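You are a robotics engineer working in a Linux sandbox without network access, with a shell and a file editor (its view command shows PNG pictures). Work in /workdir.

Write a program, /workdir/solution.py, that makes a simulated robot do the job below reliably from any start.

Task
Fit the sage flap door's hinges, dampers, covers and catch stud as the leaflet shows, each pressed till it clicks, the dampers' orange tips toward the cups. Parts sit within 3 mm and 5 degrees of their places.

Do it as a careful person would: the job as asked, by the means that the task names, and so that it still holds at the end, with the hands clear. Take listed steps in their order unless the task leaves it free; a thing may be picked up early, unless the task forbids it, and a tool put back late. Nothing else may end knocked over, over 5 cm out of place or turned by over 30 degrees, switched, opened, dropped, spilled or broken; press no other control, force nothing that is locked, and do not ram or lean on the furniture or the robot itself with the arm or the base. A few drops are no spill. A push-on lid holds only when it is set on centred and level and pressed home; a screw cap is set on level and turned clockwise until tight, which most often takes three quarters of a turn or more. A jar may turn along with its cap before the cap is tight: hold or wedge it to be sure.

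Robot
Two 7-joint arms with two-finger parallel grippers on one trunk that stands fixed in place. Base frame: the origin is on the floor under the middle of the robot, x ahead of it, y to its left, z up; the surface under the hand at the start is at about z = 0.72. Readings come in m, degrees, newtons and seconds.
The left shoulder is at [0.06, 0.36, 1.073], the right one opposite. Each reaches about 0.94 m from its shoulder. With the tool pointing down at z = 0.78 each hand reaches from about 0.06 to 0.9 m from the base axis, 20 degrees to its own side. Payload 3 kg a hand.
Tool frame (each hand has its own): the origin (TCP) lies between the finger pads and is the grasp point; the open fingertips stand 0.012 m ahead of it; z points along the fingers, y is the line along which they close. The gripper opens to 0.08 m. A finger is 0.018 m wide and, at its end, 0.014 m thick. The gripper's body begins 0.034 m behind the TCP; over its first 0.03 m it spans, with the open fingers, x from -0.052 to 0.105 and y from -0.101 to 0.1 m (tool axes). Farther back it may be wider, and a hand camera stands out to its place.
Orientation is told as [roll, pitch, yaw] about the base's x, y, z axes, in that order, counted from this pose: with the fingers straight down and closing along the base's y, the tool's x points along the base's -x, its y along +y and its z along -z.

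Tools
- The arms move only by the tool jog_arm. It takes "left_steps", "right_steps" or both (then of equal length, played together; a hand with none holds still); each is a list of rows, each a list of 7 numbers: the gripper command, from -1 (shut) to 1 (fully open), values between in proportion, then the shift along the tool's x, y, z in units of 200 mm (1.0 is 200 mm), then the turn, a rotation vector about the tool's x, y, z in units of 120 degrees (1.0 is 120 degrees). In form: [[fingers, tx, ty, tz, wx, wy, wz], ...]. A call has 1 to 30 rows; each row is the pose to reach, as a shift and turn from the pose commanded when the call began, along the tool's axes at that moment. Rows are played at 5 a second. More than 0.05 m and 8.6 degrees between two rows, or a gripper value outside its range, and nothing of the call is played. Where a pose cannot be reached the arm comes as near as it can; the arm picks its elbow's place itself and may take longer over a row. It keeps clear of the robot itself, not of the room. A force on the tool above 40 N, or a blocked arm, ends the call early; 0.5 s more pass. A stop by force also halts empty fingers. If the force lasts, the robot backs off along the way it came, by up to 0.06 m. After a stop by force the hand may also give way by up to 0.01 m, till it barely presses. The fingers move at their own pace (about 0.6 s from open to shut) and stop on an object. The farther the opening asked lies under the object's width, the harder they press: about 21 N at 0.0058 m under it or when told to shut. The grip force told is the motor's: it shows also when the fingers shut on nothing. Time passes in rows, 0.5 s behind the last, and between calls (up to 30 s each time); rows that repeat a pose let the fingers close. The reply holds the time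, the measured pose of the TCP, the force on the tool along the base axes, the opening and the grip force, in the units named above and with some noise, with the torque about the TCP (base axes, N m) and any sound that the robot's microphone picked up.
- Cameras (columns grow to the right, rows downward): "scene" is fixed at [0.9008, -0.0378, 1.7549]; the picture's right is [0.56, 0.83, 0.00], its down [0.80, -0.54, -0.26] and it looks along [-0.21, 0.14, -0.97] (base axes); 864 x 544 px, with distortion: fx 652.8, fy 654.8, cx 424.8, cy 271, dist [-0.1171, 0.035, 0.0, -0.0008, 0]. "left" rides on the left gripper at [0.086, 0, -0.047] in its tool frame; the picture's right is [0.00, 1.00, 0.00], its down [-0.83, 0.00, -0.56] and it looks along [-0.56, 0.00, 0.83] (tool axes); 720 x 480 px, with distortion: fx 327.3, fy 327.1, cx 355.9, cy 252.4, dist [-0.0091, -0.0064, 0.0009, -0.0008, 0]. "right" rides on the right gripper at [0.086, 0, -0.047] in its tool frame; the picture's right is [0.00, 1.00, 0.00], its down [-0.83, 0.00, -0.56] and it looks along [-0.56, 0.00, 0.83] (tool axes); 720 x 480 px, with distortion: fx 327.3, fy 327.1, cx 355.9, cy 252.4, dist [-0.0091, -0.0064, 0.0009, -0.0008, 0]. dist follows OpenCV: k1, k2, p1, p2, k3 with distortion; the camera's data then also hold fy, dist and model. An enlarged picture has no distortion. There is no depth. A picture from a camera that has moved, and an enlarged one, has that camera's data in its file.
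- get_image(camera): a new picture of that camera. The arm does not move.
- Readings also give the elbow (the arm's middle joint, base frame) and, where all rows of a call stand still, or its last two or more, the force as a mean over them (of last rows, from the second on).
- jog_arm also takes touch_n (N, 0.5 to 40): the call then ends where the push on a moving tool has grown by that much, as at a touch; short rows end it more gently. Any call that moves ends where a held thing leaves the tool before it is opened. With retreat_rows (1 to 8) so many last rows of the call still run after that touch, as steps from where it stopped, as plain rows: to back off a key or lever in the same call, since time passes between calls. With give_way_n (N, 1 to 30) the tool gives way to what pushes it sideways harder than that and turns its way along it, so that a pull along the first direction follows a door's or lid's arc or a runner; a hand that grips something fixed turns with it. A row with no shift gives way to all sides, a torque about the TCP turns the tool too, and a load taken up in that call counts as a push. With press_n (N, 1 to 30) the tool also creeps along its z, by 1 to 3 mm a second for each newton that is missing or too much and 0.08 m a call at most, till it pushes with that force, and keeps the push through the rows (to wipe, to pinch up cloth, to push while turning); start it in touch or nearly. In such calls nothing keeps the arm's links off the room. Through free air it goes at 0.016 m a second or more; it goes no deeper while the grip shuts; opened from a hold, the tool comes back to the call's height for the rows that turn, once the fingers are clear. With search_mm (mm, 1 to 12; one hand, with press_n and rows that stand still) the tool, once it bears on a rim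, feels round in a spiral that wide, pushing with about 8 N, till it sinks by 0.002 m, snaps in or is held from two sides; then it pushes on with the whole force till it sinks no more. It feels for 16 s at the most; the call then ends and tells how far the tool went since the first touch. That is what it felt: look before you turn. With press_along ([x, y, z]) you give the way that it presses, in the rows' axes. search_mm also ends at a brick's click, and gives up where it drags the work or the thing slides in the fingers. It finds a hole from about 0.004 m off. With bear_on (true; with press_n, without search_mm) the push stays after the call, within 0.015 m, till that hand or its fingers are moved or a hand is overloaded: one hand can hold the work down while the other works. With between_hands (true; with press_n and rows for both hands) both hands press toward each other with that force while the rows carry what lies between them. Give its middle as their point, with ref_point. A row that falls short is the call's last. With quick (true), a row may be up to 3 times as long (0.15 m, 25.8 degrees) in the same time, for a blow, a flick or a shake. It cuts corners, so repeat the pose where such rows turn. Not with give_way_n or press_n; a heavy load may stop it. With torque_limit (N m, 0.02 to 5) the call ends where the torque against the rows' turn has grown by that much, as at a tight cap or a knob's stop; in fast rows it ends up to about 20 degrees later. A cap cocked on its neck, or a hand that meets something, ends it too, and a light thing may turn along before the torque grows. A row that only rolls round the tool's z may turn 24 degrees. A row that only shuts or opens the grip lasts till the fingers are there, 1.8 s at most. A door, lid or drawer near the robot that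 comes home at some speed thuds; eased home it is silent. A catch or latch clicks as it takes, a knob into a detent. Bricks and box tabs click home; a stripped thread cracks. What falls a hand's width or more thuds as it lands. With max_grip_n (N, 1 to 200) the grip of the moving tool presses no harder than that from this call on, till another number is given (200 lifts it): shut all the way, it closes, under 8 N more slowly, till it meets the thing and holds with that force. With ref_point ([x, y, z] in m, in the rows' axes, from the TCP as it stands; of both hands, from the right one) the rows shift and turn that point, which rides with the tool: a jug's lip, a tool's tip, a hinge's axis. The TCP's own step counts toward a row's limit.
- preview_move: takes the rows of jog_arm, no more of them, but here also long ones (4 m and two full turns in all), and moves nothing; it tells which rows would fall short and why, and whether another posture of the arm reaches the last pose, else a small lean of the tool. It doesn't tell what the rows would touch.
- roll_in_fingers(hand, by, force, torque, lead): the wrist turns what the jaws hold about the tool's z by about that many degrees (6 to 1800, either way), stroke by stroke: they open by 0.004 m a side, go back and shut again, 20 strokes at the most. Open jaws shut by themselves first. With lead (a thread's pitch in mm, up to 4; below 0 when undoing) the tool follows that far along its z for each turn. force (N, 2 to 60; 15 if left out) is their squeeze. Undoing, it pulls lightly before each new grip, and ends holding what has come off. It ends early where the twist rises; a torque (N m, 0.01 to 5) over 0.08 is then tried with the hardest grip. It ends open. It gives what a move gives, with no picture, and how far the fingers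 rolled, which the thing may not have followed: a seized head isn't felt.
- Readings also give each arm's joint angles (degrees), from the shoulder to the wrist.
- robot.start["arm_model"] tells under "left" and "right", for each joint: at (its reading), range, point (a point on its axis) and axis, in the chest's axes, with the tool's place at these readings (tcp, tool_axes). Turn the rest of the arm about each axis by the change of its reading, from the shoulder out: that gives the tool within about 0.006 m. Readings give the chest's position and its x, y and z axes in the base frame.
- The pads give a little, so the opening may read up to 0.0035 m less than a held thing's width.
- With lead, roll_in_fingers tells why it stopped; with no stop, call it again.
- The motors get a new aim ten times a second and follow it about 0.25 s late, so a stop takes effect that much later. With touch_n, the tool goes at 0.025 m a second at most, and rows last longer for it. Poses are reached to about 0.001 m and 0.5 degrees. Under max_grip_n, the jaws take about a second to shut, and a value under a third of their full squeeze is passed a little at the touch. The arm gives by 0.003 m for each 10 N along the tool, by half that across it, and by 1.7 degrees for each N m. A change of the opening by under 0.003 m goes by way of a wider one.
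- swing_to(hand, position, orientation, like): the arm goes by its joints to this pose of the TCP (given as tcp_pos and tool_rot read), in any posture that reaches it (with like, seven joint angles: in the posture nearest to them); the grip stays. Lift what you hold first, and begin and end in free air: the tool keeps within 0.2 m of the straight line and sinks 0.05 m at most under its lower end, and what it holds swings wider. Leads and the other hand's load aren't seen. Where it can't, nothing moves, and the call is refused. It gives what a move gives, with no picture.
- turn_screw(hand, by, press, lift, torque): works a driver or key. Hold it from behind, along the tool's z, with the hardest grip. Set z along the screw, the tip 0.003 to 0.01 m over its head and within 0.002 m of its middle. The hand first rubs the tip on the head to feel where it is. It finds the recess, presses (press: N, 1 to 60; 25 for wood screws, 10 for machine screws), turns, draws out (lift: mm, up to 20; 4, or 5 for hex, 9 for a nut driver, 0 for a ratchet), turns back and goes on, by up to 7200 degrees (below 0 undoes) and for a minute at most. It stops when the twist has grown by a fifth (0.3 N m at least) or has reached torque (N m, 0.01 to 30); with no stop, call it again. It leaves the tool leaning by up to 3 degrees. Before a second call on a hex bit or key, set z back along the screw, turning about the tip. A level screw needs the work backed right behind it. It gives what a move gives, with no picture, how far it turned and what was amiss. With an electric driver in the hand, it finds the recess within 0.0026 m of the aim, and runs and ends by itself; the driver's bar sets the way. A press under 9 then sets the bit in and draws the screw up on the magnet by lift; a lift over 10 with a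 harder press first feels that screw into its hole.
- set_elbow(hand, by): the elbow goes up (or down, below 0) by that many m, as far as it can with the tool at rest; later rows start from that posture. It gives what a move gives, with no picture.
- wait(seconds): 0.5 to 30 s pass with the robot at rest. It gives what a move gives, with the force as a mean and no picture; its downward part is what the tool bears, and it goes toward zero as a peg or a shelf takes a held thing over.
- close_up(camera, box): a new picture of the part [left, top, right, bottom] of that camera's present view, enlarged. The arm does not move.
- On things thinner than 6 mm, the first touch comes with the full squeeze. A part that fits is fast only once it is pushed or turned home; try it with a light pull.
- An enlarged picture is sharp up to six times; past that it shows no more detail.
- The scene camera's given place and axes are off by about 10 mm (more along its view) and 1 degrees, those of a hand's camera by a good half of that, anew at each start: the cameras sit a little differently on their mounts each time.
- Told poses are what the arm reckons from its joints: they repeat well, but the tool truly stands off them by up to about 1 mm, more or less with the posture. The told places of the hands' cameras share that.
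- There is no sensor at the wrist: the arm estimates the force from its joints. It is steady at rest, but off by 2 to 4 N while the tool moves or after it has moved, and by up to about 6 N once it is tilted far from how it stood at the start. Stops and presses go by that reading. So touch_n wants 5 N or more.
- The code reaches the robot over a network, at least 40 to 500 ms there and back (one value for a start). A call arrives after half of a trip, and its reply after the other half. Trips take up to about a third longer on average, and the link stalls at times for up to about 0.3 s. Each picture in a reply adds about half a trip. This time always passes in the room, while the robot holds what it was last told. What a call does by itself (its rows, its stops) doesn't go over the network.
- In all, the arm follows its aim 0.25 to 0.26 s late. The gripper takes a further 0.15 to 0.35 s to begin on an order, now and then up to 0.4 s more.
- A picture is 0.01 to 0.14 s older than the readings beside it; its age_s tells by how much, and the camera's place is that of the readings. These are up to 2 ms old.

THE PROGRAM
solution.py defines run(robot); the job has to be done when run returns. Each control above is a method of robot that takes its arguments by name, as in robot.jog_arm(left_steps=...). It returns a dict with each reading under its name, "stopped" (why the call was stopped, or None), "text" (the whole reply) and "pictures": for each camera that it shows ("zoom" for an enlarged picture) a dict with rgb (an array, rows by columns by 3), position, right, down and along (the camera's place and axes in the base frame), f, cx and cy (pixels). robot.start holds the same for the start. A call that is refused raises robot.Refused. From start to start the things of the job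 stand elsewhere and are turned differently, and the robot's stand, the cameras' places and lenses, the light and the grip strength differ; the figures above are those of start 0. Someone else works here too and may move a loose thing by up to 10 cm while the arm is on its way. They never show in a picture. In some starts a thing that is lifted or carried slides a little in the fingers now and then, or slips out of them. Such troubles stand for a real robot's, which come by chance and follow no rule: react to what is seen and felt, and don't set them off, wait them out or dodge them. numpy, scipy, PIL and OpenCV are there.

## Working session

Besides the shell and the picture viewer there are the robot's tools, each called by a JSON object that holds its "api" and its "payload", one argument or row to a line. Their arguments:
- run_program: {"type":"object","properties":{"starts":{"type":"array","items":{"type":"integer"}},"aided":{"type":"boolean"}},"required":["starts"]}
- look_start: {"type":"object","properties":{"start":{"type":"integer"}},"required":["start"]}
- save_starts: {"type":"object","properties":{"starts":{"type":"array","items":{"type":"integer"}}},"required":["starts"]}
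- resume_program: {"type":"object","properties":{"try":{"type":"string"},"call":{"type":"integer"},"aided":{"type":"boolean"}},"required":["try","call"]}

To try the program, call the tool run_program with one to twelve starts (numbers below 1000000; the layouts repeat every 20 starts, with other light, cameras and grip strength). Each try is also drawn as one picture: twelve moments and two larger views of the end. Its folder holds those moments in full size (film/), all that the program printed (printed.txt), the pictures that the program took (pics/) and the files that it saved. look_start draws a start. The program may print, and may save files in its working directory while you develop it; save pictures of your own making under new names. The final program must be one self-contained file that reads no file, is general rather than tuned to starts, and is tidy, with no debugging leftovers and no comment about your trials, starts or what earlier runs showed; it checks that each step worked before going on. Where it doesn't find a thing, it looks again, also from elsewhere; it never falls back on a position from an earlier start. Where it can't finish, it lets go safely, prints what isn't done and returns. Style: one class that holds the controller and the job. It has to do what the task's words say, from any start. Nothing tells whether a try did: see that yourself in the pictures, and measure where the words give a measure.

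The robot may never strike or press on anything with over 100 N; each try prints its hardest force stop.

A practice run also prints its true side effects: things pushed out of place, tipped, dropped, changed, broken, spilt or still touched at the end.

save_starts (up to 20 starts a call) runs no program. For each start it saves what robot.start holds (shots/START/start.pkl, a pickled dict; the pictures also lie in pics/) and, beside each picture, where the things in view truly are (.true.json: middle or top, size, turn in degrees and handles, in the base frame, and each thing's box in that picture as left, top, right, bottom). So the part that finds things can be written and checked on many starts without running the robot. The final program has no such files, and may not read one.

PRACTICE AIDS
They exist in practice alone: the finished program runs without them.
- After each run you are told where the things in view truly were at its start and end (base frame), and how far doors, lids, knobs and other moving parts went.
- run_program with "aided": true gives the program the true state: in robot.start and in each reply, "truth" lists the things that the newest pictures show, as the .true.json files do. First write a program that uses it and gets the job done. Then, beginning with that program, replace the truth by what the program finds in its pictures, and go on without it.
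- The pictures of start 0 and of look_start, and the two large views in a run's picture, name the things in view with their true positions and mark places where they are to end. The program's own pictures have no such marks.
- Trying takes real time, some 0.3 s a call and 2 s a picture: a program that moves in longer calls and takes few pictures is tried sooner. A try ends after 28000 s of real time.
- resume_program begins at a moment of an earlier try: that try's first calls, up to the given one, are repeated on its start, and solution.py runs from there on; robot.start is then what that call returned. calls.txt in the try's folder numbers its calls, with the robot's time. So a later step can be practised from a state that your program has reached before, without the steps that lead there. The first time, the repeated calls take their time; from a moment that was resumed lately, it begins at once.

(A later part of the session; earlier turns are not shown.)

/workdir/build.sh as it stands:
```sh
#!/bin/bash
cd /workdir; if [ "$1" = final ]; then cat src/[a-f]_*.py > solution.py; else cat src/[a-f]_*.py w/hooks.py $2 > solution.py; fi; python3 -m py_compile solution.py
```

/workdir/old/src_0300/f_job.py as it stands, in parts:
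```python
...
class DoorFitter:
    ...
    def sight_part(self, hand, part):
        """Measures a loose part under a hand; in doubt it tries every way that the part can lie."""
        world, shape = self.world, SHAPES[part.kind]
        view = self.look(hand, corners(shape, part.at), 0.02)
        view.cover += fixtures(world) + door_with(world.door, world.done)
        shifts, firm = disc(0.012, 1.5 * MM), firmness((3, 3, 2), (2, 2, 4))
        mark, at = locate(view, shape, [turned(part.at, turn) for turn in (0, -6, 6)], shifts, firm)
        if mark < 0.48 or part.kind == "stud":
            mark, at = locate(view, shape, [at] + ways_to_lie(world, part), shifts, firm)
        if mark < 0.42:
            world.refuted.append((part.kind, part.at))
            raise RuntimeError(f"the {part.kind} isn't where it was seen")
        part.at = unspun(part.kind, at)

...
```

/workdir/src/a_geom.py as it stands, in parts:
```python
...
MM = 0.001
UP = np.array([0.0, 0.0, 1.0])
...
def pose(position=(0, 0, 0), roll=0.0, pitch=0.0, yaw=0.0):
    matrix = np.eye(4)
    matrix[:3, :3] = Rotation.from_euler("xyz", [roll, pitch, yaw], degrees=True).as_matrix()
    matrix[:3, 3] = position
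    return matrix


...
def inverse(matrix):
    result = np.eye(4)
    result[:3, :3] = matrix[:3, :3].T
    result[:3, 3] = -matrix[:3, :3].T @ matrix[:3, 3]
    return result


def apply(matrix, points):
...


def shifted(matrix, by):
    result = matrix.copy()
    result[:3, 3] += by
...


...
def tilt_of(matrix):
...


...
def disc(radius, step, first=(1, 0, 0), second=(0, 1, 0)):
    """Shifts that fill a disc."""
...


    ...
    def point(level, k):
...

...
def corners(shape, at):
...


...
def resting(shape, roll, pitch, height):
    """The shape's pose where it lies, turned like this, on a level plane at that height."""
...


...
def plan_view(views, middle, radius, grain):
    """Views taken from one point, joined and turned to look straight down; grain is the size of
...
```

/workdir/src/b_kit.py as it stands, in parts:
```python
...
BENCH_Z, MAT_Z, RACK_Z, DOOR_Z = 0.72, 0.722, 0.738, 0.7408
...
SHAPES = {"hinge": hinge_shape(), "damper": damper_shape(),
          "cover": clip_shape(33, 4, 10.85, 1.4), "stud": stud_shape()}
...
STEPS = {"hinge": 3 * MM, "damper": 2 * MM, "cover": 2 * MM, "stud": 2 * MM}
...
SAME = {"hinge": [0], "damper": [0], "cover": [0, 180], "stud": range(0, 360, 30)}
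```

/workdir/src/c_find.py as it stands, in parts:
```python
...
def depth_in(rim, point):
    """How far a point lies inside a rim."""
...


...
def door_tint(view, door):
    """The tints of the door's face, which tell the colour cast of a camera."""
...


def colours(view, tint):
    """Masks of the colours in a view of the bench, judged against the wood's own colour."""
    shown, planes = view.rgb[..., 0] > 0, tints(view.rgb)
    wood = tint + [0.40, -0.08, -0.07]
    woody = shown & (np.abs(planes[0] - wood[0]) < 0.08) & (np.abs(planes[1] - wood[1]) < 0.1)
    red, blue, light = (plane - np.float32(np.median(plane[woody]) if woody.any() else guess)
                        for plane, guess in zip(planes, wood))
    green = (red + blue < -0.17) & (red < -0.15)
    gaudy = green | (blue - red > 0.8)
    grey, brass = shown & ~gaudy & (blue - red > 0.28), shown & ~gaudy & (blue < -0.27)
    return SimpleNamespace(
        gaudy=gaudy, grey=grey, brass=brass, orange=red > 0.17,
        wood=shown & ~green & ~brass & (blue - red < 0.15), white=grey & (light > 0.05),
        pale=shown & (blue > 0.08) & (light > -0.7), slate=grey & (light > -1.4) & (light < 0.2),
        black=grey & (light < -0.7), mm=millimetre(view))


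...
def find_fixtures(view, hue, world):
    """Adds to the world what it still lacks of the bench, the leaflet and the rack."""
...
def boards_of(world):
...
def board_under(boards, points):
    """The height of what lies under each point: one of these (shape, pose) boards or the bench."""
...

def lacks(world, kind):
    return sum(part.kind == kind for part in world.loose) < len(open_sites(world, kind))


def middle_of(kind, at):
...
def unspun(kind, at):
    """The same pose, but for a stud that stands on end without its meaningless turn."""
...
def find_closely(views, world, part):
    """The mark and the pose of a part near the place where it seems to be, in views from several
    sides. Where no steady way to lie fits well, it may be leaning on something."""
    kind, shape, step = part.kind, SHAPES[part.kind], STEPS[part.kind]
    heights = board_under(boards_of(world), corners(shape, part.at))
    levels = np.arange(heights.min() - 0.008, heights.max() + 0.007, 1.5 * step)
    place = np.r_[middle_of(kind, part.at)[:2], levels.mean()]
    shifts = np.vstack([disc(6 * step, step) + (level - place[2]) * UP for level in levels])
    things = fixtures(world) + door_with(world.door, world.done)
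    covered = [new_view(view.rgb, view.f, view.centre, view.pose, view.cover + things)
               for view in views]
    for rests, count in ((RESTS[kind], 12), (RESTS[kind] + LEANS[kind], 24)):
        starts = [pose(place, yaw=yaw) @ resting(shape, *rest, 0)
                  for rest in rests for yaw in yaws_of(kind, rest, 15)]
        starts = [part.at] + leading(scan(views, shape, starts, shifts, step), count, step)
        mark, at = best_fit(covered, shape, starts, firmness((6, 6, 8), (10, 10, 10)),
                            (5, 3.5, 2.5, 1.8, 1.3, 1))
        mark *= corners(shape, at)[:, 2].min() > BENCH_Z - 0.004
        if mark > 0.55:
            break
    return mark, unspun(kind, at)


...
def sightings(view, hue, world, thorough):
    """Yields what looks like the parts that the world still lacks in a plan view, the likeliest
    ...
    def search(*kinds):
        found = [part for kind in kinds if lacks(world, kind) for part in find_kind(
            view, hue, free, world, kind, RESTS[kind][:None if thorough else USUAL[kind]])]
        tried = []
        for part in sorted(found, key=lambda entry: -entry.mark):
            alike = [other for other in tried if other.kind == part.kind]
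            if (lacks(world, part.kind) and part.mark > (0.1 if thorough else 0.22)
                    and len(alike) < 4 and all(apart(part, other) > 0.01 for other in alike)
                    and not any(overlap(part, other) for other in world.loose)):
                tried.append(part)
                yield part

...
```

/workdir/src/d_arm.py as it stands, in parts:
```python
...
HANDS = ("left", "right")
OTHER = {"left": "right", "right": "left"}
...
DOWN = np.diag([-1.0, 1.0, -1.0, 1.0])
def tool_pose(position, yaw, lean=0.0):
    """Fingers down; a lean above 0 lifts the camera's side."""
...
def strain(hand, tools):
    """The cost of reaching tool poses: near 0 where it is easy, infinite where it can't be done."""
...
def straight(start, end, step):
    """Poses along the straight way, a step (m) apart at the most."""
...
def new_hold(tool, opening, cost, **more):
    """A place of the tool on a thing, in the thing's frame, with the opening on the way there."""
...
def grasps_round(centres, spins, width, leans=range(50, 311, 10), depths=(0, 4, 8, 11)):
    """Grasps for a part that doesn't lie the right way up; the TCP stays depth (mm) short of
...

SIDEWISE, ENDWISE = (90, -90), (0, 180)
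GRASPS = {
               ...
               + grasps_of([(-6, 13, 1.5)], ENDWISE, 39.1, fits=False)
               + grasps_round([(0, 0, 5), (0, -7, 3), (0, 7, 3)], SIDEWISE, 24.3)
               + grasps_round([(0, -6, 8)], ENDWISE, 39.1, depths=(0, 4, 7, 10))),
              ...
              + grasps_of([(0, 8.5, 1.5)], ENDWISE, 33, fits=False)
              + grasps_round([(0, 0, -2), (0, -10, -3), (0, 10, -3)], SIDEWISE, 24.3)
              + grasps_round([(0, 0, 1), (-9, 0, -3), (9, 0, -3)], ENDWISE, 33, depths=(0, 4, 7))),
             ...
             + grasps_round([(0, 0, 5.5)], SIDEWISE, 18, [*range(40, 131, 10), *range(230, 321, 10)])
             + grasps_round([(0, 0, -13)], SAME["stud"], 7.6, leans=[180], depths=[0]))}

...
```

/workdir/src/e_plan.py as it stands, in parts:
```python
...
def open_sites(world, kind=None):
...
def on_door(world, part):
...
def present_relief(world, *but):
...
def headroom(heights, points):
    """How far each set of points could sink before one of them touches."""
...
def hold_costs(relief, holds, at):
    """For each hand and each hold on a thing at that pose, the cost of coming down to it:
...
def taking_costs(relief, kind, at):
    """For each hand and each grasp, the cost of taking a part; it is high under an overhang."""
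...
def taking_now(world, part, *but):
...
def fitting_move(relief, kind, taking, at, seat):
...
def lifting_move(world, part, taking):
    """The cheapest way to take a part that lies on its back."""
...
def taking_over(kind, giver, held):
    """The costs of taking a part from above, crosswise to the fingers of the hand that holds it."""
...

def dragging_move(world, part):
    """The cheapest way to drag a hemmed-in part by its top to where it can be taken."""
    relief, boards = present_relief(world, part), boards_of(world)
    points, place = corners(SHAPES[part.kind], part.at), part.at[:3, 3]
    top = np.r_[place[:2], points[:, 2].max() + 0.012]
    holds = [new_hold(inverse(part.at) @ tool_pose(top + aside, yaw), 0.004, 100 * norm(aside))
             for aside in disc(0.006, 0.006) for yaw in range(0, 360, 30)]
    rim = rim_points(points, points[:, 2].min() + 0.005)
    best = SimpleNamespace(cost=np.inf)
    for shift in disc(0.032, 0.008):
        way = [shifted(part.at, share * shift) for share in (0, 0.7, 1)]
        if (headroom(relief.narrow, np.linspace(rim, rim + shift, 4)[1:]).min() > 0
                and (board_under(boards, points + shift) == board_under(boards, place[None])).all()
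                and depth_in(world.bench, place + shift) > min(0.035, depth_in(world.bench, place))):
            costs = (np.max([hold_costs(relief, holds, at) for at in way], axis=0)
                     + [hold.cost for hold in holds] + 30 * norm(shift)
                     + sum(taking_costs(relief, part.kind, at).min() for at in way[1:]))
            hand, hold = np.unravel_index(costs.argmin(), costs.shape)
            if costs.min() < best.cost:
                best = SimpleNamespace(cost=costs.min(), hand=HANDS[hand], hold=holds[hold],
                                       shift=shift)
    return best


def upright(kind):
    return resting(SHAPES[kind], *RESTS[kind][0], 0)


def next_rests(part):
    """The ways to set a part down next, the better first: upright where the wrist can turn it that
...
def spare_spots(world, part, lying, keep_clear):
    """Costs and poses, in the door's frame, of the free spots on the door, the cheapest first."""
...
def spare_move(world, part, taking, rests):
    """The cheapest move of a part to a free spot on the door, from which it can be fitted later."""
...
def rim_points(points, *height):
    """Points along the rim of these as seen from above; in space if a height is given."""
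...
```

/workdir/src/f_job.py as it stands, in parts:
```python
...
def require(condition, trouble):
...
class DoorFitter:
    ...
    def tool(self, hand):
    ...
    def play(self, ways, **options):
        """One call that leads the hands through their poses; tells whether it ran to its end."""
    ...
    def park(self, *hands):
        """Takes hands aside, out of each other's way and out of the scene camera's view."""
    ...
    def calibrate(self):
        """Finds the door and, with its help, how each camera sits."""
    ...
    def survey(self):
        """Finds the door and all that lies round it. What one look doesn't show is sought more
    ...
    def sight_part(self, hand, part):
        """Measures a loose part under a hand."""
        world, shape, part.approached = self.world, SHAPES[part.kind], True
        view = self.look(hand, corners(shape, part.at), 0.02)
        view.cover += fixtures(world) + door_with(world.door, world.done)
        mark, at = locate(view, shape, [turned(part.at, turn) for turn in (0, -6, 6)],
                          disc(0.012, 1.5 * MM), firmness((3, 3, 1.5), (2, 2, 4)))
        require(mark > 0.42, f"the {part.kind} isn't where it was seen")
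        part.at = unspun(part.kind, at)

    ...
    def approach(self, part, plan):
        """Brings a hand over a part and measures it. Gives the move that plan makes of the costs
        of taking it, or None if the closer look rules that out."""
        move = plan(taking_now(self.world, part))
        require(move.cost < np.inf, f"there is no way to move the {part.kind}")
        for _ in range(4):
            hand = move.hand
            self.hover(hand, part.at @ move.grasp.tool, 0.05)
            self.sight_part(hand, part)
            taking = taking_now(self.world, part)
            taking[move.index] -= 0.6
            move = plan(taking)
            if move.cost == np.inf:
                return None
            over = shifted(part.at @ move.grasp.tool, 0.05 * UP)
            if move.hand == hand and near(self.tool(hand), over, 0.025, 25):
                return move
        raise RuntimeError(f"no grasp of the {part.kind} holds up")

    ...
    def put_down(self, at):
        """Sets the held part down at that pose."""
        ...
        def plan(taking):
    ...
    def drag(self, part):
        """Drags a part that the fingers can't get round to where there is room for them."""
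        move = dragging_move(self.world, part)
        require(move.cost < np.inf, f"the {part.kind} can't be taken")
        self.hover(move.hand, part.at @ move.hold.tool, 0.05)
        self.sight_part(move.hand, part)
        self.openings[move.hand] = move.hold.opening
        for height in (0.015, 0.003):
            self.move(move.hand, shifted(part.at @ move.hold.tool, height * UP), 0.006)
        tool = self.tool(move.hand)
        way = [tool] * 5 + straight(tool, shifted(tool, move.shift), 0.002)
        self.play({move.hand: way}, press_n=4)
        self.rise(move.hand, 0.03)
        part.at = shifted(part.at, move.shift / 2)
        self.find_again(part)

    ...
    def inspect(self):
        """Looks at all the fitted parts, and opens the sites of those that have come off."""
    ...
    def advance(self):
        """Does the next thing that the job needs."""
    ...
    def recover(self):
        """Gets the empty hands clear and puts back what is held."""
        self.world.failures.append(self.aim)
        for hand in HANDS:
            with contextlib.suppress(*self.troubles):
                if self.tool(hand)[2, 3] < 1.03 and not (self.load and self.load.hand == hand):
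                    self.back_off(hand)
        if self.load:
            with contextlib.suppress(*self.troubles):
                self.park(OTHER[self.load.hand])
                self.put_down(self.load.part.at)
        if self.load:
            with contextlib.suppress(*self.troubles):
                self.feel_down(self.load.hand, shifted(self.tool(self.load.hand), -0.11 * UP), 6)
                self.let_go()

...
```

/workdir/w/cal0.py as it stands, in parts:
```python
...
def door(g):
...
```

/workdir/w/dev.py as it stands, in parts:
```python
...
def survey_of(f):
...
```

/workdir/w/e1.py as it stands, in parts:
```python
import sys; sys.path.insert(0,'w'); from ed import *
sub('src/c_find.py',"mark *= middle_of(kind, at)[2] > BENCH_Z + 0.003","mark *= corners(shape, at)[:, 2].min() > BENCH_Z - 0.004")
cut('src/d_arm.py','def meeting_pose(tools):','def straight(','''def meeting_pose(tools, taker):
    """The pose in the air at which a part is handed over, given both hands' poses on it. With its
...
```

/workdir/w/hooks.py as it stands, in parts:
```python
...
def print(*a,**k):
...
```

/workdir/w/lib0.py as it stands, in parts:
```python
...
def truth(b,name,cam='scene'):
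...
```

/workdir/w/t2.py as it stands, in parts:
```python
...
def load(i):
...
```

View /workdir/w/a.png

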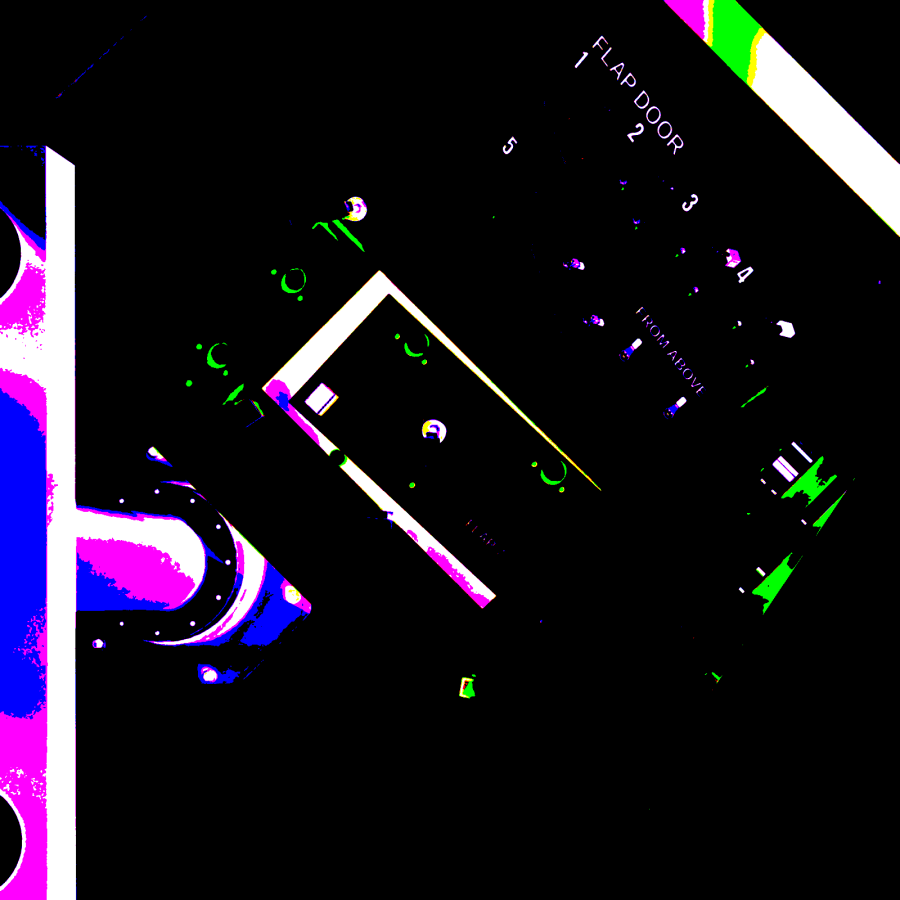

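```bash
cd /workdir/w && cat t11.py; ls ../data | head -30; ls ../data | wc -l
```

```text
# offline survey + mock job on saved first surveys
from t2 import *
from multiprocessing import Pool
exec(compile(open('/workdir/src/f_job.py').read(),'f_job','exec'))
cv2.setNumThreads(1)
class Mock(DoorFitter):
    def __init__(s,w): s.world=w; s.o=[]
    def set_aside(s,p):
        w=s.world; t=taking_now(w,p)
        if tilt_of(p.at)>150:
            m=lifting_move(w,p,t); require(m.cost<np.inf,'lift'); m=spare_move(w,p,taking_over(p.kind,m.hand,m.grasp))
        else: m=spare_move(w,p,t)
        require(m.cost<np.inf,'aside '+p.kind); s.o.append('aside-'+p.kind[0]+m.hand[0].upper()); p.at=m.target; p.set_aside=tilt_of(p.at)<25
    def drag(s,p):
        m=dragging_move(s.world,p); require(m.cost<np.inf,'drag '+p.kind); s.o.append('DRAG-'+p.kind[0]); p.at=shifted(p.at,m.shift*0.85)
    def slide_door(s):
        w=s.world; s.o.append('slide')
        for p in w.loose:
            if on_door(w,p): p.at=w.slide.goal@inverse(w.door)@p.at
            p.set_aside=False
        w.door=w.slide.goal; w.slide=None
    def fit_part(s,p,site):
        w=s.world; m=fitting_move(present_relief(w,p),p.kind,taking_now(w,p),p.at,w.door@site.seat)
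        s.o.append('%s%s%.0f'%(p.kind[0],m.hand[0].upper(),m.cost)); w.loose=[q for q in w.loose if q is not p]; w.done.append(site)
def mock(w):
    f=Mock(w)
    try:
        for _ in range(20):
            if open_sites(w): f.advance()
    except RuntimeError as e: f.o.append('FAIL '+str(e))
    if open_sites(w): f.o.append('NOTDONE')
    return f.o
def one(name):
    t0=time.time(); i=int(name.split('start')[-1]); pl,D,truth=load(i%20)
    if '_' in name: pl,w0=survey_of(sorted(glob.glob(f'runs/{name}/*survey.pkl'))[0]); D=w0.door
    tint=door_tint(pl,D)
    p2=plan_view([pl],np.r_[D[:2,3],BENCH_Z],0.56,0.0014); hue=colours(p2,tint)
    w=SimpleNamespace(door=D,bench=None,leaflet=None,rack=None,done=[],refuted=[],failures=[],slide=None); find_fixtures(p2,hue,w)
    parts,w.clutter=find_parts(pl,colours(pl,tint),w); w.loose=parts
    im=draw(pl,loose_things(w.loose)+fixtures(w),2)
    for c in w.clutter+[w.bench]: cv2.polylines(im,[np.int32(project(pl,np.c_[c,np.full(len(c),BENCH_Z)]))],True,(0,0,255),3)
    cv2.imwrite(f'w/sv_{name}.jpg',cv2.resize(im,(400,400),interpolation=cv2.INTER_AREA))
    pickle.dump(w,open(f'data/world_{name}.pkl','wb'))
    o=['' if w.leaflet is not None else 'no-leaflet','' if w.rack is not None else 'no-rack']
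    for x in truth[1:8]:
        kind=[k for k in SHAPES if k in x['name']][0]
        e=[(np.linalg.norm(middle_of(kind,p.at)[:2]-x['centre'][:2]),p) for p in parts if p.kind==kind]
        if not e: o.append('MISSING-'+kind); continue
        d,p=min(e,key=lambda e:e[0]); dy=0 if kind=='stud' else abs((yaw_of(p.at)-x['yaw']+90*(1+(kind!='cover')))%(180*(1+(kind!='cover')))-90*(1+(kind!='cover')))
        if d>.008 or dy>6 or abs(tilt_of(p.at)-x['tilt'])>10: o.append(kind+'!!')
    o+=['m%d'%(100*min(p.mark for p in parts))]
    return name+' '+' '.join(o+mock(w))+' %.0fs'%(time.time()-t0)
if __name__=='__main__':
    names=sys.argv[1:] or ['start%d'%i for i in range(20)]+sorted({f.split('/')[1] for f in glob.glob('runs/01[4-9]*/*survey.pkl')+glob.glob('runs/0[2-9]*/*survey.pkl')})
    for r in Pool(2).imap(one,names): print(r,flush=True)
dp_023_start121.pkl
dp_023_start124.pkl
dp_023_start129.pkl
dp_023_start131.pkl
dp_023_start134.pkl
dp_023_start137.pkl
found0.pkl
found1.pkl
found10.pkl
found11.pkl
found12.pkl
found13.pkl
found14.pkl
found15.pkl
found16.pkl
found17.pkl
found18.pkl
found19.pkl
found2.pkl
found3.pkl
found4.pkl
found5.pkl
found6.pkl
found7.pkl
found8.pkl
found9.pkl
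plan0.pkl
plan1.pkl
plan10.pkl
plan11.pkl
107
```

```bash
cd /workdir && grep -h -A4 "study stud" runs/02[45]*/log.txt | grep "study stud\|fit o" | cut -c1-120 | head -70; grep -n -A3 "study stud" runs/025_start173/log.txt | cut -c1-120
```

```text
 158.9 study stud[250.5 64.6 729.9 | -0.1 0.6 0.0]
 174.8    fit o023_stud 0.67 [250.0 64.3 728.3 | -1.6 0.6 1.9]
 189.0 study stud[472.9 -91.6 730.0 | -0.9 0.3 -0.1]
 202.6    fit o023_stud 0.71 [472.4 -92.1 728.6 | -0.4 -0.1 1.7]
 435.8 study stud[574.4 -28.4 749.8 | 88.5 0.0 111.4]
 464.3    fit o049_stud 0.67 [574.1 -28.5 749.5 | 85.9 -1.1 114.1]
 635.3 study stud[590.7 30.8 755.4 | 141.0 -0.7 137.6]
 645.2    fit o066_stud 0.72 [599.1 38.3 752.3 | 179.8 0.2 1.2]
 178.9 study stud[374.6 -199.2 730.0 | 0.7 0.1 0.0]
 189.2    fit o023_stud 0.67 [374.4 -198.3 729.0 | -1.3 -0.2 0.6]
 556.0 study stud[418.7 -164.3 730.0 | 91.6 0.0 142.6]
 590.5    fit o067_stud 0.67 [418.8 -163.3 729.0 | 92.3 2.2 142.1]
1117.3 study stud[402.9 -163.3 728.9 | 91.8 2.3 141.5]
1126.6    fit o121_stud 0.68 [410.4 -163.3 727.4 | 57.8 -1.0 150.0]
 144.3 study stud[533.8 -112.3 729.9 | -0.0 -0.3 0.0]
 177.4    fit o019_stud 0.68 [533.3 -112.3 729.0 | -1.0 -1.1 -0.3]
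 458.6 study stud[548.6 -62.6 730.0 | 90.9 0.0 -148.4]
 487.0    fit o044_stud 0.73 [547.8 -62.3 730.9 | 93.3 0.8 -149.6]
 719.0 study stud[540.3 -62.1 731.2 | 92.7 0.9 -150.7]
 731.2    fit o069_stud 0.75 [541.5 -65.0 731.3 | 92.3 0.4 -151.5]
 761.0 study stud[629.8 -32.4 755.4 | 147.4 0.2 -44.0]
 770.5    fit o075_stud 0.68 [623.9 -37.9 752.1 | 179.4 -0.0 -0.4]
 184.9 study stud[248.5 62.7 730.0 | 0.6 0.3 0.1]
 200.8    fit o023_stud 0.68 [249.7 64.4 729.0 | 0.2 0.2 0.3]
 508.1 study stud[328.6 -78.1 730.0 | 91.2 -0.0 -94.5]
 520.7    fit o049_stud 0.68 [329.0 -76.7 729.1 | 92.6 -0.3 -95.7]
 873.2 study stud[497.6 -145.7 755.4 | 147.5 -0.1 -90.3]
 884.9    fit o082_stud 0.76 [491.1 -145.4 751.7 | 179.8 0.1 -0.6]
 133.6 study stud[522.2 -159.7 730.0 | -0.6 0.3 -0.0]
 165.3    fit o019_stud 0.70 [521.6 -158.9 728.7 | -0.3 -0.6 1.7]
 429.6 study stud[553.0 -160.3 732.0 | 179.7 0.3 -0.0]
 462.5    fit o043_stud 0.71 [552.1 -159.5 731.2 | 179.7 0.2 2.4]
 620.5 study stud[645.8 -104.1 749.8 | -0.7 0.8 0.0]
 656.6    fit o063_stud 0.79 [645.6 -103.7 749.8 | -0.1 -0.0 0.9]
 188.4 study stud[368.0 -196.8 728.1 | 57.0 0.2 60.7]
 200.5    fit o023_stud 0.72 [374.3 -198.5 728.2 | -0.0 -0.4 -0.4]
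 430.1 study stud[524.5 -159.1 751.7 | -179.7 0.6 0.3]
 466.6    fit o043_stud 0.76 [525.0 -159.4 751.7 | -179.9 0.2 -0.0]
 240.5 study stud[423.6 104.0 730.1 | -0.0 -0.1 0.4]
 266.6    fit o031_stud 0.70 [426.0 103.8 729.1 | 0.3 0.2 0.4]
 477.7 study stud[516.4 111.0 731.9 | -179.9 -0.1 0.2]
 491.4    fit o049_stud 0.79 [517.1 110.8 722.6 | 0.6 -0.2 -0.4]
66: 240.5 study stud[423.6 104.0 730.1 | -0.0 -0.1 0.4]
67- 251.7 unwind right [250.0 -720.0 1050.0 | 180.0 0.0 135.0]
68- 252.7      parked right [-26, -28, -35, 146, -18, 59, -2] [-0.0409, -0.363, 1.383]
69- 266.6    fit o031_stud 0.70 [426.0 103.8 729.1 | 0.3 0.2 0.4]
--
137: 477.7 study stud[516.4 111.0 731.9 | -179.9 -0.1 0.2]
138- 491.4    fit o049_stud 0.79 [517.1 110.8 722.6 | 0.6 -0.2 -0.4]
139- 491.4    study -> True
140- 491.4    seen cover[1069.2 91.2 731.9 | 0.8 -1.1 45.1] 0.41
```

```bash
cd /workdir && export OMP_NUM_THREADS=1 OPENBLAS_NUM_THREADS=1 && cat > w/e2.py <<'EOF'
import sys; sys.path.insert(0,'w'); from ed import *
sub('src/c_find.py','''        mark *= corners(shape, at)[:, 2].min() > BENCH_Z - 0.004
''','''        if kind == "stud" and in_solid(boards, apply(at, shape.corners[1].mean(0))):
            at = at @ pose(11 * MM * UP, roll=180)  # its head looks the same from both sides
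        mark *= corners(shape, at)[:, 2].min() > BENCH_Z - 0.004
''','''    kind, shape, step = part.kind, SHAPES[part.kind], STEPS[part.kind]
    heights = board_under(boards_of(world), corners(shape, part.at))
''','''    kind, shape, step, boards = part.kind, SHAPES[part.kind], STEPS[part.kind], boards_of(world)
    heights = board_under(boards, corners(shape, part.at))
''','''def lacks(world, kind):''','''def in_solid(boards, point):
    """Whether a point lies within the bench or a board, away from the rims of its holes."""
    rims = np.vstack([apply(at, shape.samples[shape.samples[:, 14] < 0, :3]) for shape, at in boards])
    return (point[2] < board_under(boards, point[None])[0]
            and norm((rims - point)[:, :2], axis=1).min() > 0.007)


def lacks(world, kind):''',
'black=grey & (light < -0.7), mm','black=grey & (light < -0.7) | shown & (light < -1.1), mm',
'len(alike) < 4','len(alike) < 5')
sub('src/d_arm.py','''SIDEWISE, ENDWISE =''','''def grasps_aside(centre, spins, width, aside, lean=0):
    """Grasps with the pads' edges, aside (mm) off the centre, for a part that is hemmed in."""
    return [new_hold(tool_pose(np.multiply(centre, MM), spin, lean)
                     @ pose((side * aside * MM, 0, -abs(more) / 7 * MM), pitch=more),
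                     (width + 7) * MM, 2.5 + abs(more) / 40, width=width * MM, fits=False)
            for spin, side, more in itertools.product(spins, (-1, 1), (0, 20, -20))]


SIDEWISE, ENDWISE =''',
'''               + grasps_round([(0, 0, 5), (0, -7, 3)''','''               + grasps_aside((0, 0, 15), SIDEWISE, 24.3, 8)
               + grasps_round([(0, 0, 5), (0, -7, 3)''',
'''              + grasps_round([(0, 0, -2), (0, -10, -3)''','''              + grasps_aside((0, 0, 8.5), SIDEWISE, 24.3, 10)
              + grasps_aside((0, 0, 8.5), ENDWISE, 33, 7)
              + grasps_round([(0, 0, -2), (0, -10, -3)''',
'''             + grasps_round([(0, 0, -13)], SAME["stud"], 7.6, leans=[180], depths=[0]))}''',
'''             + grasps_aside((0, 0, 14.5), SAME["stud"], 18, 5)
             + grasps_round([(0, 0, -13)], SAME["stud"], 7.6, leans=[180], depths=[0])
             + grasps_aside((0, 0, -13), SAME["stud"], 7.6, 5, lean=180))}''')
EOF
python3 w/e2.py; cd w; sed -n 1,40p t2.py; python3 - <<'EOF'
import os; os.chdir('/workdir')
import sys; sys.path.insert(0,'w')
from t2 import *
for i in range(20):
    pl,D,t=load(i); print(i,[(x['name'],np.round(x['centre'],3).tolist(),x['tilt']) for x in t if 'stud' in x['name']])
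EOF
```

```text
from dev import *
def load(i):
    rgb,f,c,P,D,truth=pickle.load(open(f'data/plan{i}.pkl','rb')); return new_view(rgb,f,c,P),D,truth
if __name__=='__main__':
  ims=[]
  for i in range(20):
    t0=time.time(); pl,D,truth=load(i); pl=plan_view([pl],np.r_[D[:2,3],BENCH_Z],0.56,0.0014); hue=colours(pl)
    b=find_bench(pl,hue,D); Lf=find_leaflet(pl,hue); m,R=find_rack(pl,hue,D,b)
    H=[pose(x['centre'],yaw=x['yaw']) for x in truth if 'hinge' in x['name'] and x['centre'][2]==0.746 and x['tilt']==0]
    print(i,len(b),Lf is not None and round(agreement(pl,LEAFLET,Lf,.0028),2),'rack %.2f'%m,fmt(R),[np.round((inverse(R)@h)[:2,3]*1e3) for h in H],'%.1fs'%(time.time()-t0))
    im=draw(pl,[(RACK,R)]+[(LEAFLET,Lf)]*(Lf is not None),1.5); cv2.polylines(im,[np.int32(project(pl,np.c_[b,0*b[:,0]+BENCH_Z]))],True,(0,0,255),2)
    ims.append(cv2.resize(im,(390,390),interpolation=cv2.INTER_AREA))
  cv2.imwrite('w/a.png',np.vstack([np.hstack(ims[k:k+5]) for k in range(0,len(ims),5)]))
0 [('catch stud', [0.347, 0.055, 0.73], 0)]
1 [('catch stud', [0.25, 0.064, 0.73], 0)]
2 [('catch stud', [0.54, -0.075, 0.73], 0)]
3 [('catch stud', [0.522, -0.159, 0.73], 0)]
4 [('catch stud', [0.473, -0.092, 0.73], 0)]
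5 [('catch stud', [0.426, 0.237, 0.73], 0)]
6 [('catch stud', [0.266, 0.037, 0.73], 180)]
7 [('catch stud', [0.522, 0.023, 0.73], 0)]
8 [('catch stud', [0.576, 0.424, 0.73], 0)]
9 [('catch stud', [0.374, -0.199, 0.73], 0)]
10 [('catch stud', [0.457, -0.13, 0.73], 0)]
11 [('catch stud', [0.398, 0.022, 0.73], 0)]
12 [('catch stud', [0.45, 0.207, 0.732], 0)]
13 [('catch stud', [0.425, 0.104, 0.73], 0)]
14 [('catch stud', [0.534, -0.112, 0.73], 0)]
15 [('catch stud', [0.28, 0.06, 0.73], 0)]
16 [('catch stud', [0.603, -0.225, 0.73], 0)]
17 [('catch stud', [0.313, 0.21, 0.73], 0)]
18 [('catch stud', [0.623, 0.262, 0.732], 0)]
19 [('catch stud', [0.458, -0.024, 0.73], 0)]
```

```bash
cd /workdir && export OMP_NUM_THREADS=1 OPENBLAS_NUM_THREADS=1 && cat > w/e3.py <<'EOF'
import sys; sys.path.insert(0,'w'); from ed import *
cut('src/e_plan.py','def dragging_move(','def upright(','''def dragging_move(world, part):
    """The cheapest way to drag a part by its top to where it can be taken."""
    relief, boards = present_relief(world, part), boards_of(world)
    points, place = corners(SHAPES[part.kind], part.at), part.at[:3, 3]
    crest = points[points[:, 2] > points[:, 2].max() - 0.003]
    top = np.r_[crest.mean(0)[:2], crest[:, 2].max() + 0.012]
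    holds = [new_hold(inverse(part.at) @ tool_pose(top + aside + abs(lean) / 9 * MM * UP, yaw, lean),
                      0.004, 150 * norm(aside) + abs(lean) / 15)
             for aside in disc(0.012, 0.006) for yaw in range(0, 360, 30) for lean in (0, 25, -25)]
    rim = rim_points(points, points[:, 2].min() + 0.005)
    best, first = SimpleNamespace(cost=np.inf), hold_costs(relief, holds, part.at)
    for shift in np.vstack([disc(0.032, 0.008), disc(0.09, 0.03)]):
        way = [shifted(part.at, share * shift) for share in (0.7, 1)]
        if (headroom(relief.narrow, np.linspace(rim, rim + shift, 5)[1:]).min() > 0
                and (board_under(boards, points + shift) == board_under(boards, place[None])).all()
                and depth_in(world.bench, place + shift) > min(0.035, depth_in(world.bench, place))):
            costs = (np.maximum(first, hold_costs(relief, holds, way[-1]))
                     + [hold.cost for hold in holds] + 30 * norm(shift)
                     + sum(taking_costs(relief, part.kind, at).min() for at in way))
            hand, hold = np.unravel_index(costs.argmin(), costs.shape)
            if costs.min() < best.cost:
                best = SimpleNamespace(cost=costs.min(), hand=HANDS[hand], hold=holds[hold],
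                                       shift=shift)
    return best


''')
sub('src/f_job.py','''        """Drags a part that the fingers can't get round to where there is room for them."""
        move = dragging_move(self.world, part)
''','''        """Drags a part that the fingers can't get round to where there is room for them."""
        move, part.approached = dragging_move(self.world, part), True
''','''straight(tool, shifted(tool, move.shift), 0.002)
        self.play({move.hand: way}, press_n=4)''','''straight(tool, shifted(tool, move.shift), max(0.002, norm(move.shift) / 24))
        self.play({move.hand: way}, press_n=4, press_along=(-tool[2, :3]).tolist())''',
'''        move = plan(taking_now(self.world, part))
        require(move.cost < np.inf, f"there is no way''','''        move, part.approached = plan(taking_now(self.world, part)), True
        require(move.cost < np.inf, f"there is no way''',
'''        world, shape, part.approached = self.world, SHAPES[part.kind], True
''','''        world, shape = self.world, SHAPES[part.kind]
''')
cut('src/f_job.py','''        if self.load:
            with contextlib.suppress(*self.troubles):
                self.park(OTHER[self.load.hand])''','''        with contextlib.suppress(*self.troubles):
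            self.park(*HANDS)
        left =''','''        for attempt in range(3):
            with contextlib.suppress(*self.troubles):
                if self.load:
                    hand, at = self.load.hand, self.load.part.at
                    self.park(*[OTHER[hand], hand][:1 + attempt])
                    self.put_down(at if attempt < 2 else self.near_spot())

    def near_spot(self):
        """A pose for the held part on the door, as near to its arm as there is room."""
        world, load = self.world, self.load
        lying = resting(load.shape, *Rotation.from_matrix(
            (DOWN @ load.held)[:3, :3]).as_euler("xyz", degrees=True)[:2], 0)
        spots = [world.door @ spot for _, spot in spare_spots(world, load.part, lying, ())]
        return min(spots, key=lambda spot: strain(load.hand, spot @ inverse(load.held)))

    def work(self):
        surveyed = False
        for _ in range(70):
            try:
                if self.world.door is None:
                    self.calibrate()
                elif self.sounds["pop"] and surveyed:
                    self.inspect()
                elif not open_sites(self.world):
                    break
                elif surveyed:
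                    self.advance()
                else:
                    self.survey()
                    surveyed = True
            except self.troubles as trouble:
                print(f"Setback: {trouble}.")
                self.recover()
                surveyed = False
''')
EOF
python3 w/e3.py; cd w; cat > t11.py <<'EOF'
# offline survey (mock study) + mock job on saved first surveys
from t2 import *
from multiprocessing import Pool
exec(compile(open('/workdir/src/f_job.py').read(),'f_job','exec'))
cv2.setNumThreads(1)
class Mock(DoorFitter):
    def __init__(s,w): s.world=w; s.o=[]
    def set_aside(s,p):
        w=s.world; t=taking_now(w,p); m=lifting_move(w,p,t)
        if m.cost<np.inf: m=spare_move(w,p,taking_over(p.kind,m.hand,m.grasp),[upright(p.kind)])
        else: m=spare_move(w,p,t,next_rests(p))
        require(m.cost<np.inf,'aside '+p.kind); s.o.append('aside-'+p.kind[0]+m.hand[0].upper()+'%.0f'%m.cost); p.at=m.target; p.set_aside=tilt_of(p.at)<25
    def drag(s,p):
        m=dragging_move(s.world,p); require(m.cost<np.inf,'drag '+p.kind); s.o.append('DRAG-'+p.kind[0]+'%.0f'%m.cost); p.at=shifted(p.at,m.shift*0.85)
    def slide_door(s):
        w=s.world; s.o.append('slide')
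        for p in w.loose:
            if on_door(w,p): p.at=w.slide.goal@inverse(w.door)@p.at
            p.set_aside=False
        w.door=w.slide.goal; w.slide=None
    def fit_part(s,p,site):
        w=s.world; m=fitting_move(present_relief(w,p),p.kind,taking_now(w,p),p.at,w.door@site.seat)
        s.o.append('%s%s%.0f'%(p.kind[0],m.hand[0].upper(),m.cost)); w.loose=[q for q in w.loose if q is not p]; w.done.append(site)
def mock(w):
    f=Mock(w)
    try:
        for _ in range(20):
            if open_sites(w): f.advance()
    except RuntimeError as e: f.o.append('FAIL '+str(e))
    if open_sites(w): f.o.append('NOTDONE')
    return f.o
def one(name):
    t0=time.time(); i=int(name.split('start')[-1]); pl,D,truth=load(i%20)
    if '_' in name: pl,w0=survey_of(sorted(glob.glob(f'runs/{name}/*survey.pkl'))[0]); D=w0.door
    tint=door_tint(pl,D)
    p2=plan_view([pl],np.r_[D[:2,3],BENCH_Z],0.56,0.0014); hue=colours(p2,tint)
    w=SimpleNamespace(door=D,bench=None,leaflet=None,rack=None,done=[],refuted=[],failures=[],slide=None,loose=[],earlier=[],clutter=[]); find_fixtures(p2,hue,w)
    t=[dict(x,kind=[k for k in SHAPES if k in x['name']][0]) for x in truth[1:8]]
    o=['' if w.leaflet is not None else 'no-leaflet','' if w.rack is not None else 'no-rack']
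    for th in (0,1):
        for p in sightings(pl,colours(pl,tint),w,th):
            e,x=min(((norm(middle_of(p.kind,p.at)[:2]-x['centre'][:2]),x) for x in t if x['kind']==p.kind),key=lambda e:e[0])
            if e<6*STEPS[p.kind] and not x.get('got'):
                x['got']=1; p.set_aside=False; p.at=unspun(p.kind,p.at); w.loose.append(p); w.clutter=[rim for rim in w.clutter if depth_in(rim,middle_of(p.kind,p.at))<-0.01]
            else: w.refuted.append(p); o.append('x%s%d'%(p.kind[0],100*p.mark))
        if len(w.loose)==7: break
        o.append('THOROUGH')
    o+=['MISSING-'+x['kind'] for x in t if not x.get('got')]
    pickle.dump(w,open(f'data/world_{name}.pkl','wb'))
    o+=['m%d'%(100*min(p.mark for p in w.loose)),'%.0fs'%(time.time()-t0)]
    return name+' '+' '.join(o+mock(w))+' %.0fs'%(time.time()-t0)
if __name__=='__main__':
    names=sys.argv[1:] or ['start%d'%i for i in range(20)]+sorted({f.split('/')[1] for f in glob.glob('runs/0[2-9]*/*survey.pkl')})
    for r in Pool(2).imap(one,names): print(r,flush=True)
EOF
cd ..; python3 w/t11.py 2>&1 | tail -50
```

```text
Still running in the background as job /tmp/bash_jobs.1000/aa94d962cd7b (pid 7872).
```

```bash
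cat /tmp/bash_jobs.1000/aa94d962cd7b/stdout /tmp/bash_jobs.1000/aa94d962cd7b/stderr; cd /workdir; cat > w/e4.py <<'EOF'
import sys; sys.path.insert(0,'w'); from ed import *
cut('src/f_job.py','''                elif self.sounds["pop"] and surveyed:''','''            except self.troubles as trouble:
                print(f"Setback''','''                elif not surveyed:
                    self.survey()
                    surveyed = True
                elif self.sounds["pop"]:
                    self.inspect()
                elif open_sites(self.world):
                    self.advance()
                else:
                    break
''')
EOF
python3 w/e4.py
```

```text
start0   m45 21s aside-cR3 slide hL1 hR1 dL1 dR1 cL1 cR2 sL1 28s
start1   m51 18s hL0 hR1 dR1 dL1 cR1 cR1 sL0 22s
start2   m42 22s slide hL1 hR1 dR1 dR1 cL1 cR1 sR1 30s
start3   m51 18s hL0 hR1 dL1 aside-dL4 dR1 cL1 cR2 sR0 25s
start4   m49 25s hL0 hR1 dL1 dL2 cL1 cR2 sR1 29s
start5   m46 25s slide hL1 hR1 dL1 DRAG-d4 aside-dR4 dR1 cL2 cR2 sL1 38s
start6   m52 24s hL1 aside-hL3 hR1 dR1 dR1 cR0 cR1 aside-sR2 sR1 38s
start7   m44 22s aside-cR2 aside-cL3 aside-dL2 slide hL1 hR1 dL1 dR3 cL1 cR2 sL1 40s
start8   m50 21s hL0 hL1 dL1 aside-dL5 dL1 cL1 cL2 sL1 27s
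start9   m44 22s hR1 hL1 dR0 dR1 cR0 cR1 sR0 26s
start10   m43 20s hL1 hR1 dR1 dR3 cR0 cR3 sR3 24s
start11   m46 19s aside-cR3 aside-cL2 slide hL1 hR1 dL1 dR1 cL1 cR1 sR1 31s
start12   m48 20s aside-cL2 hL1 hL1 dL1 dL3 cL0 cR2 sL1 27s
start13   m49 22s hL0 hL2 dL1 dL3 cL1 aside-cR3 cL2 sL0 29s
start14   m45 24s hL0 hR1 dR1 aside-dL4 dR1 cL1 cL2 aside-sR4 aside-sR4 aside-sL1 sR1 41s
start15   m46 22s hL0 hR1 dL1 dR1 cR1 cR1 sL0 26s
start16   m50 21s slide hL1 hR1 dL1 dR3 cL1 cR1 sR1 28s
start17   m45 17s hL1 hR1 dR0 dL1 cL1 cR1 aside-sL2 sR3 21s
start18   m43 28s aside-dL2 slide hL1 hR1 dL1 dR4 cL1 cR2 sL2 38s
start19   m49 23s hL0 hR1 dL1 dR2 cL1 cR2 sR1 27s
020_start107   m49 19s aside-dL2 aside-cR2 aside-cL4 slide hL1 hR1 dL1 dR5 cL1 cR2 sL1 36s
020_start109   m50 27s hR1 hL1 dR0 dR1 cR0 cR1 sR0 31s
020_start110   m51 16s hL1 hR1 dR1 dR2 cR0 cR2 sR1 20s
020_start111   m52 25s aside-cR3 aside-cL2 slide hL1 hR1 dL1 dR1 cL1 cR1 sR1 37s
020_start112   m52 20s aside-cL2 hL1 hL1 dL1 aside-dL3 dL1 cL0 cR2 sL1 30s
020_start113   m44 25s hL0 hL2 dL1 dL3 cL1 aside-cR4 cL2 aside-sL4 aside-sL4 aside-sR1 sL0 37s
023_start121   m36 18s hL0 hR1 dR1 dL1 cL1 cR1 sL0 22s
023_start124   m44 22s hL0 hR1 dL1 dL2 cL1 cR2 sR1 26s
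023_start129   m47 22s hR1 hL1 dR0 dR1 cR0 cR1 sR0 25s
023_start131   m48 20s aside-cL2 aside-cR2 slide hL1 hR1 dL1 dR1 cL1 cR1 sR1 32s
023_start134   m51 17s hL0 hR1 dR1 aside-dL4 dR1 cL1 cL2 sR1 23s
023_start137   m44 21s hL1 hR1 dR0 dL1 cR0 cL1 sL1 24s
024_start141   m46 18s hL0 hR1 dR1 dL1 cL1 cR1 sL0 22s
024_start144   m39 22s hL0 hR1 dL1 dL2 cL1 cR2 sR1 26s
024_start149   m43 23s hR1 hL1 dR0 dR1 cR0 cR1 sR0 27s
024_start154   m49 20s hL0 hL1 dR1 aside-dL4 dR1 cL1 cL2 sR1 26s
025_start161   m51 20s hL0 hR1 dR1 dL1 cR1 cR1 sL0 23s
025_start163   m48 22s hL0 hR1 dL1 aside-dL4 dR1 cL1 cR2 sR0 28s
025_start169   m38 23s hR1 hL1 dR0 dR1 cR0 cR1 aside-sR3 aside-sR4 aside-sL1 sR0 32s
025_start173   xc58 xc51 m40 24s hL0 hL2 dL1 dL3 cL1 aside-cR4 cL2 sL0 30s
```

```bash
cd /workdir && ./build.sh
```

```text
(no output)
```

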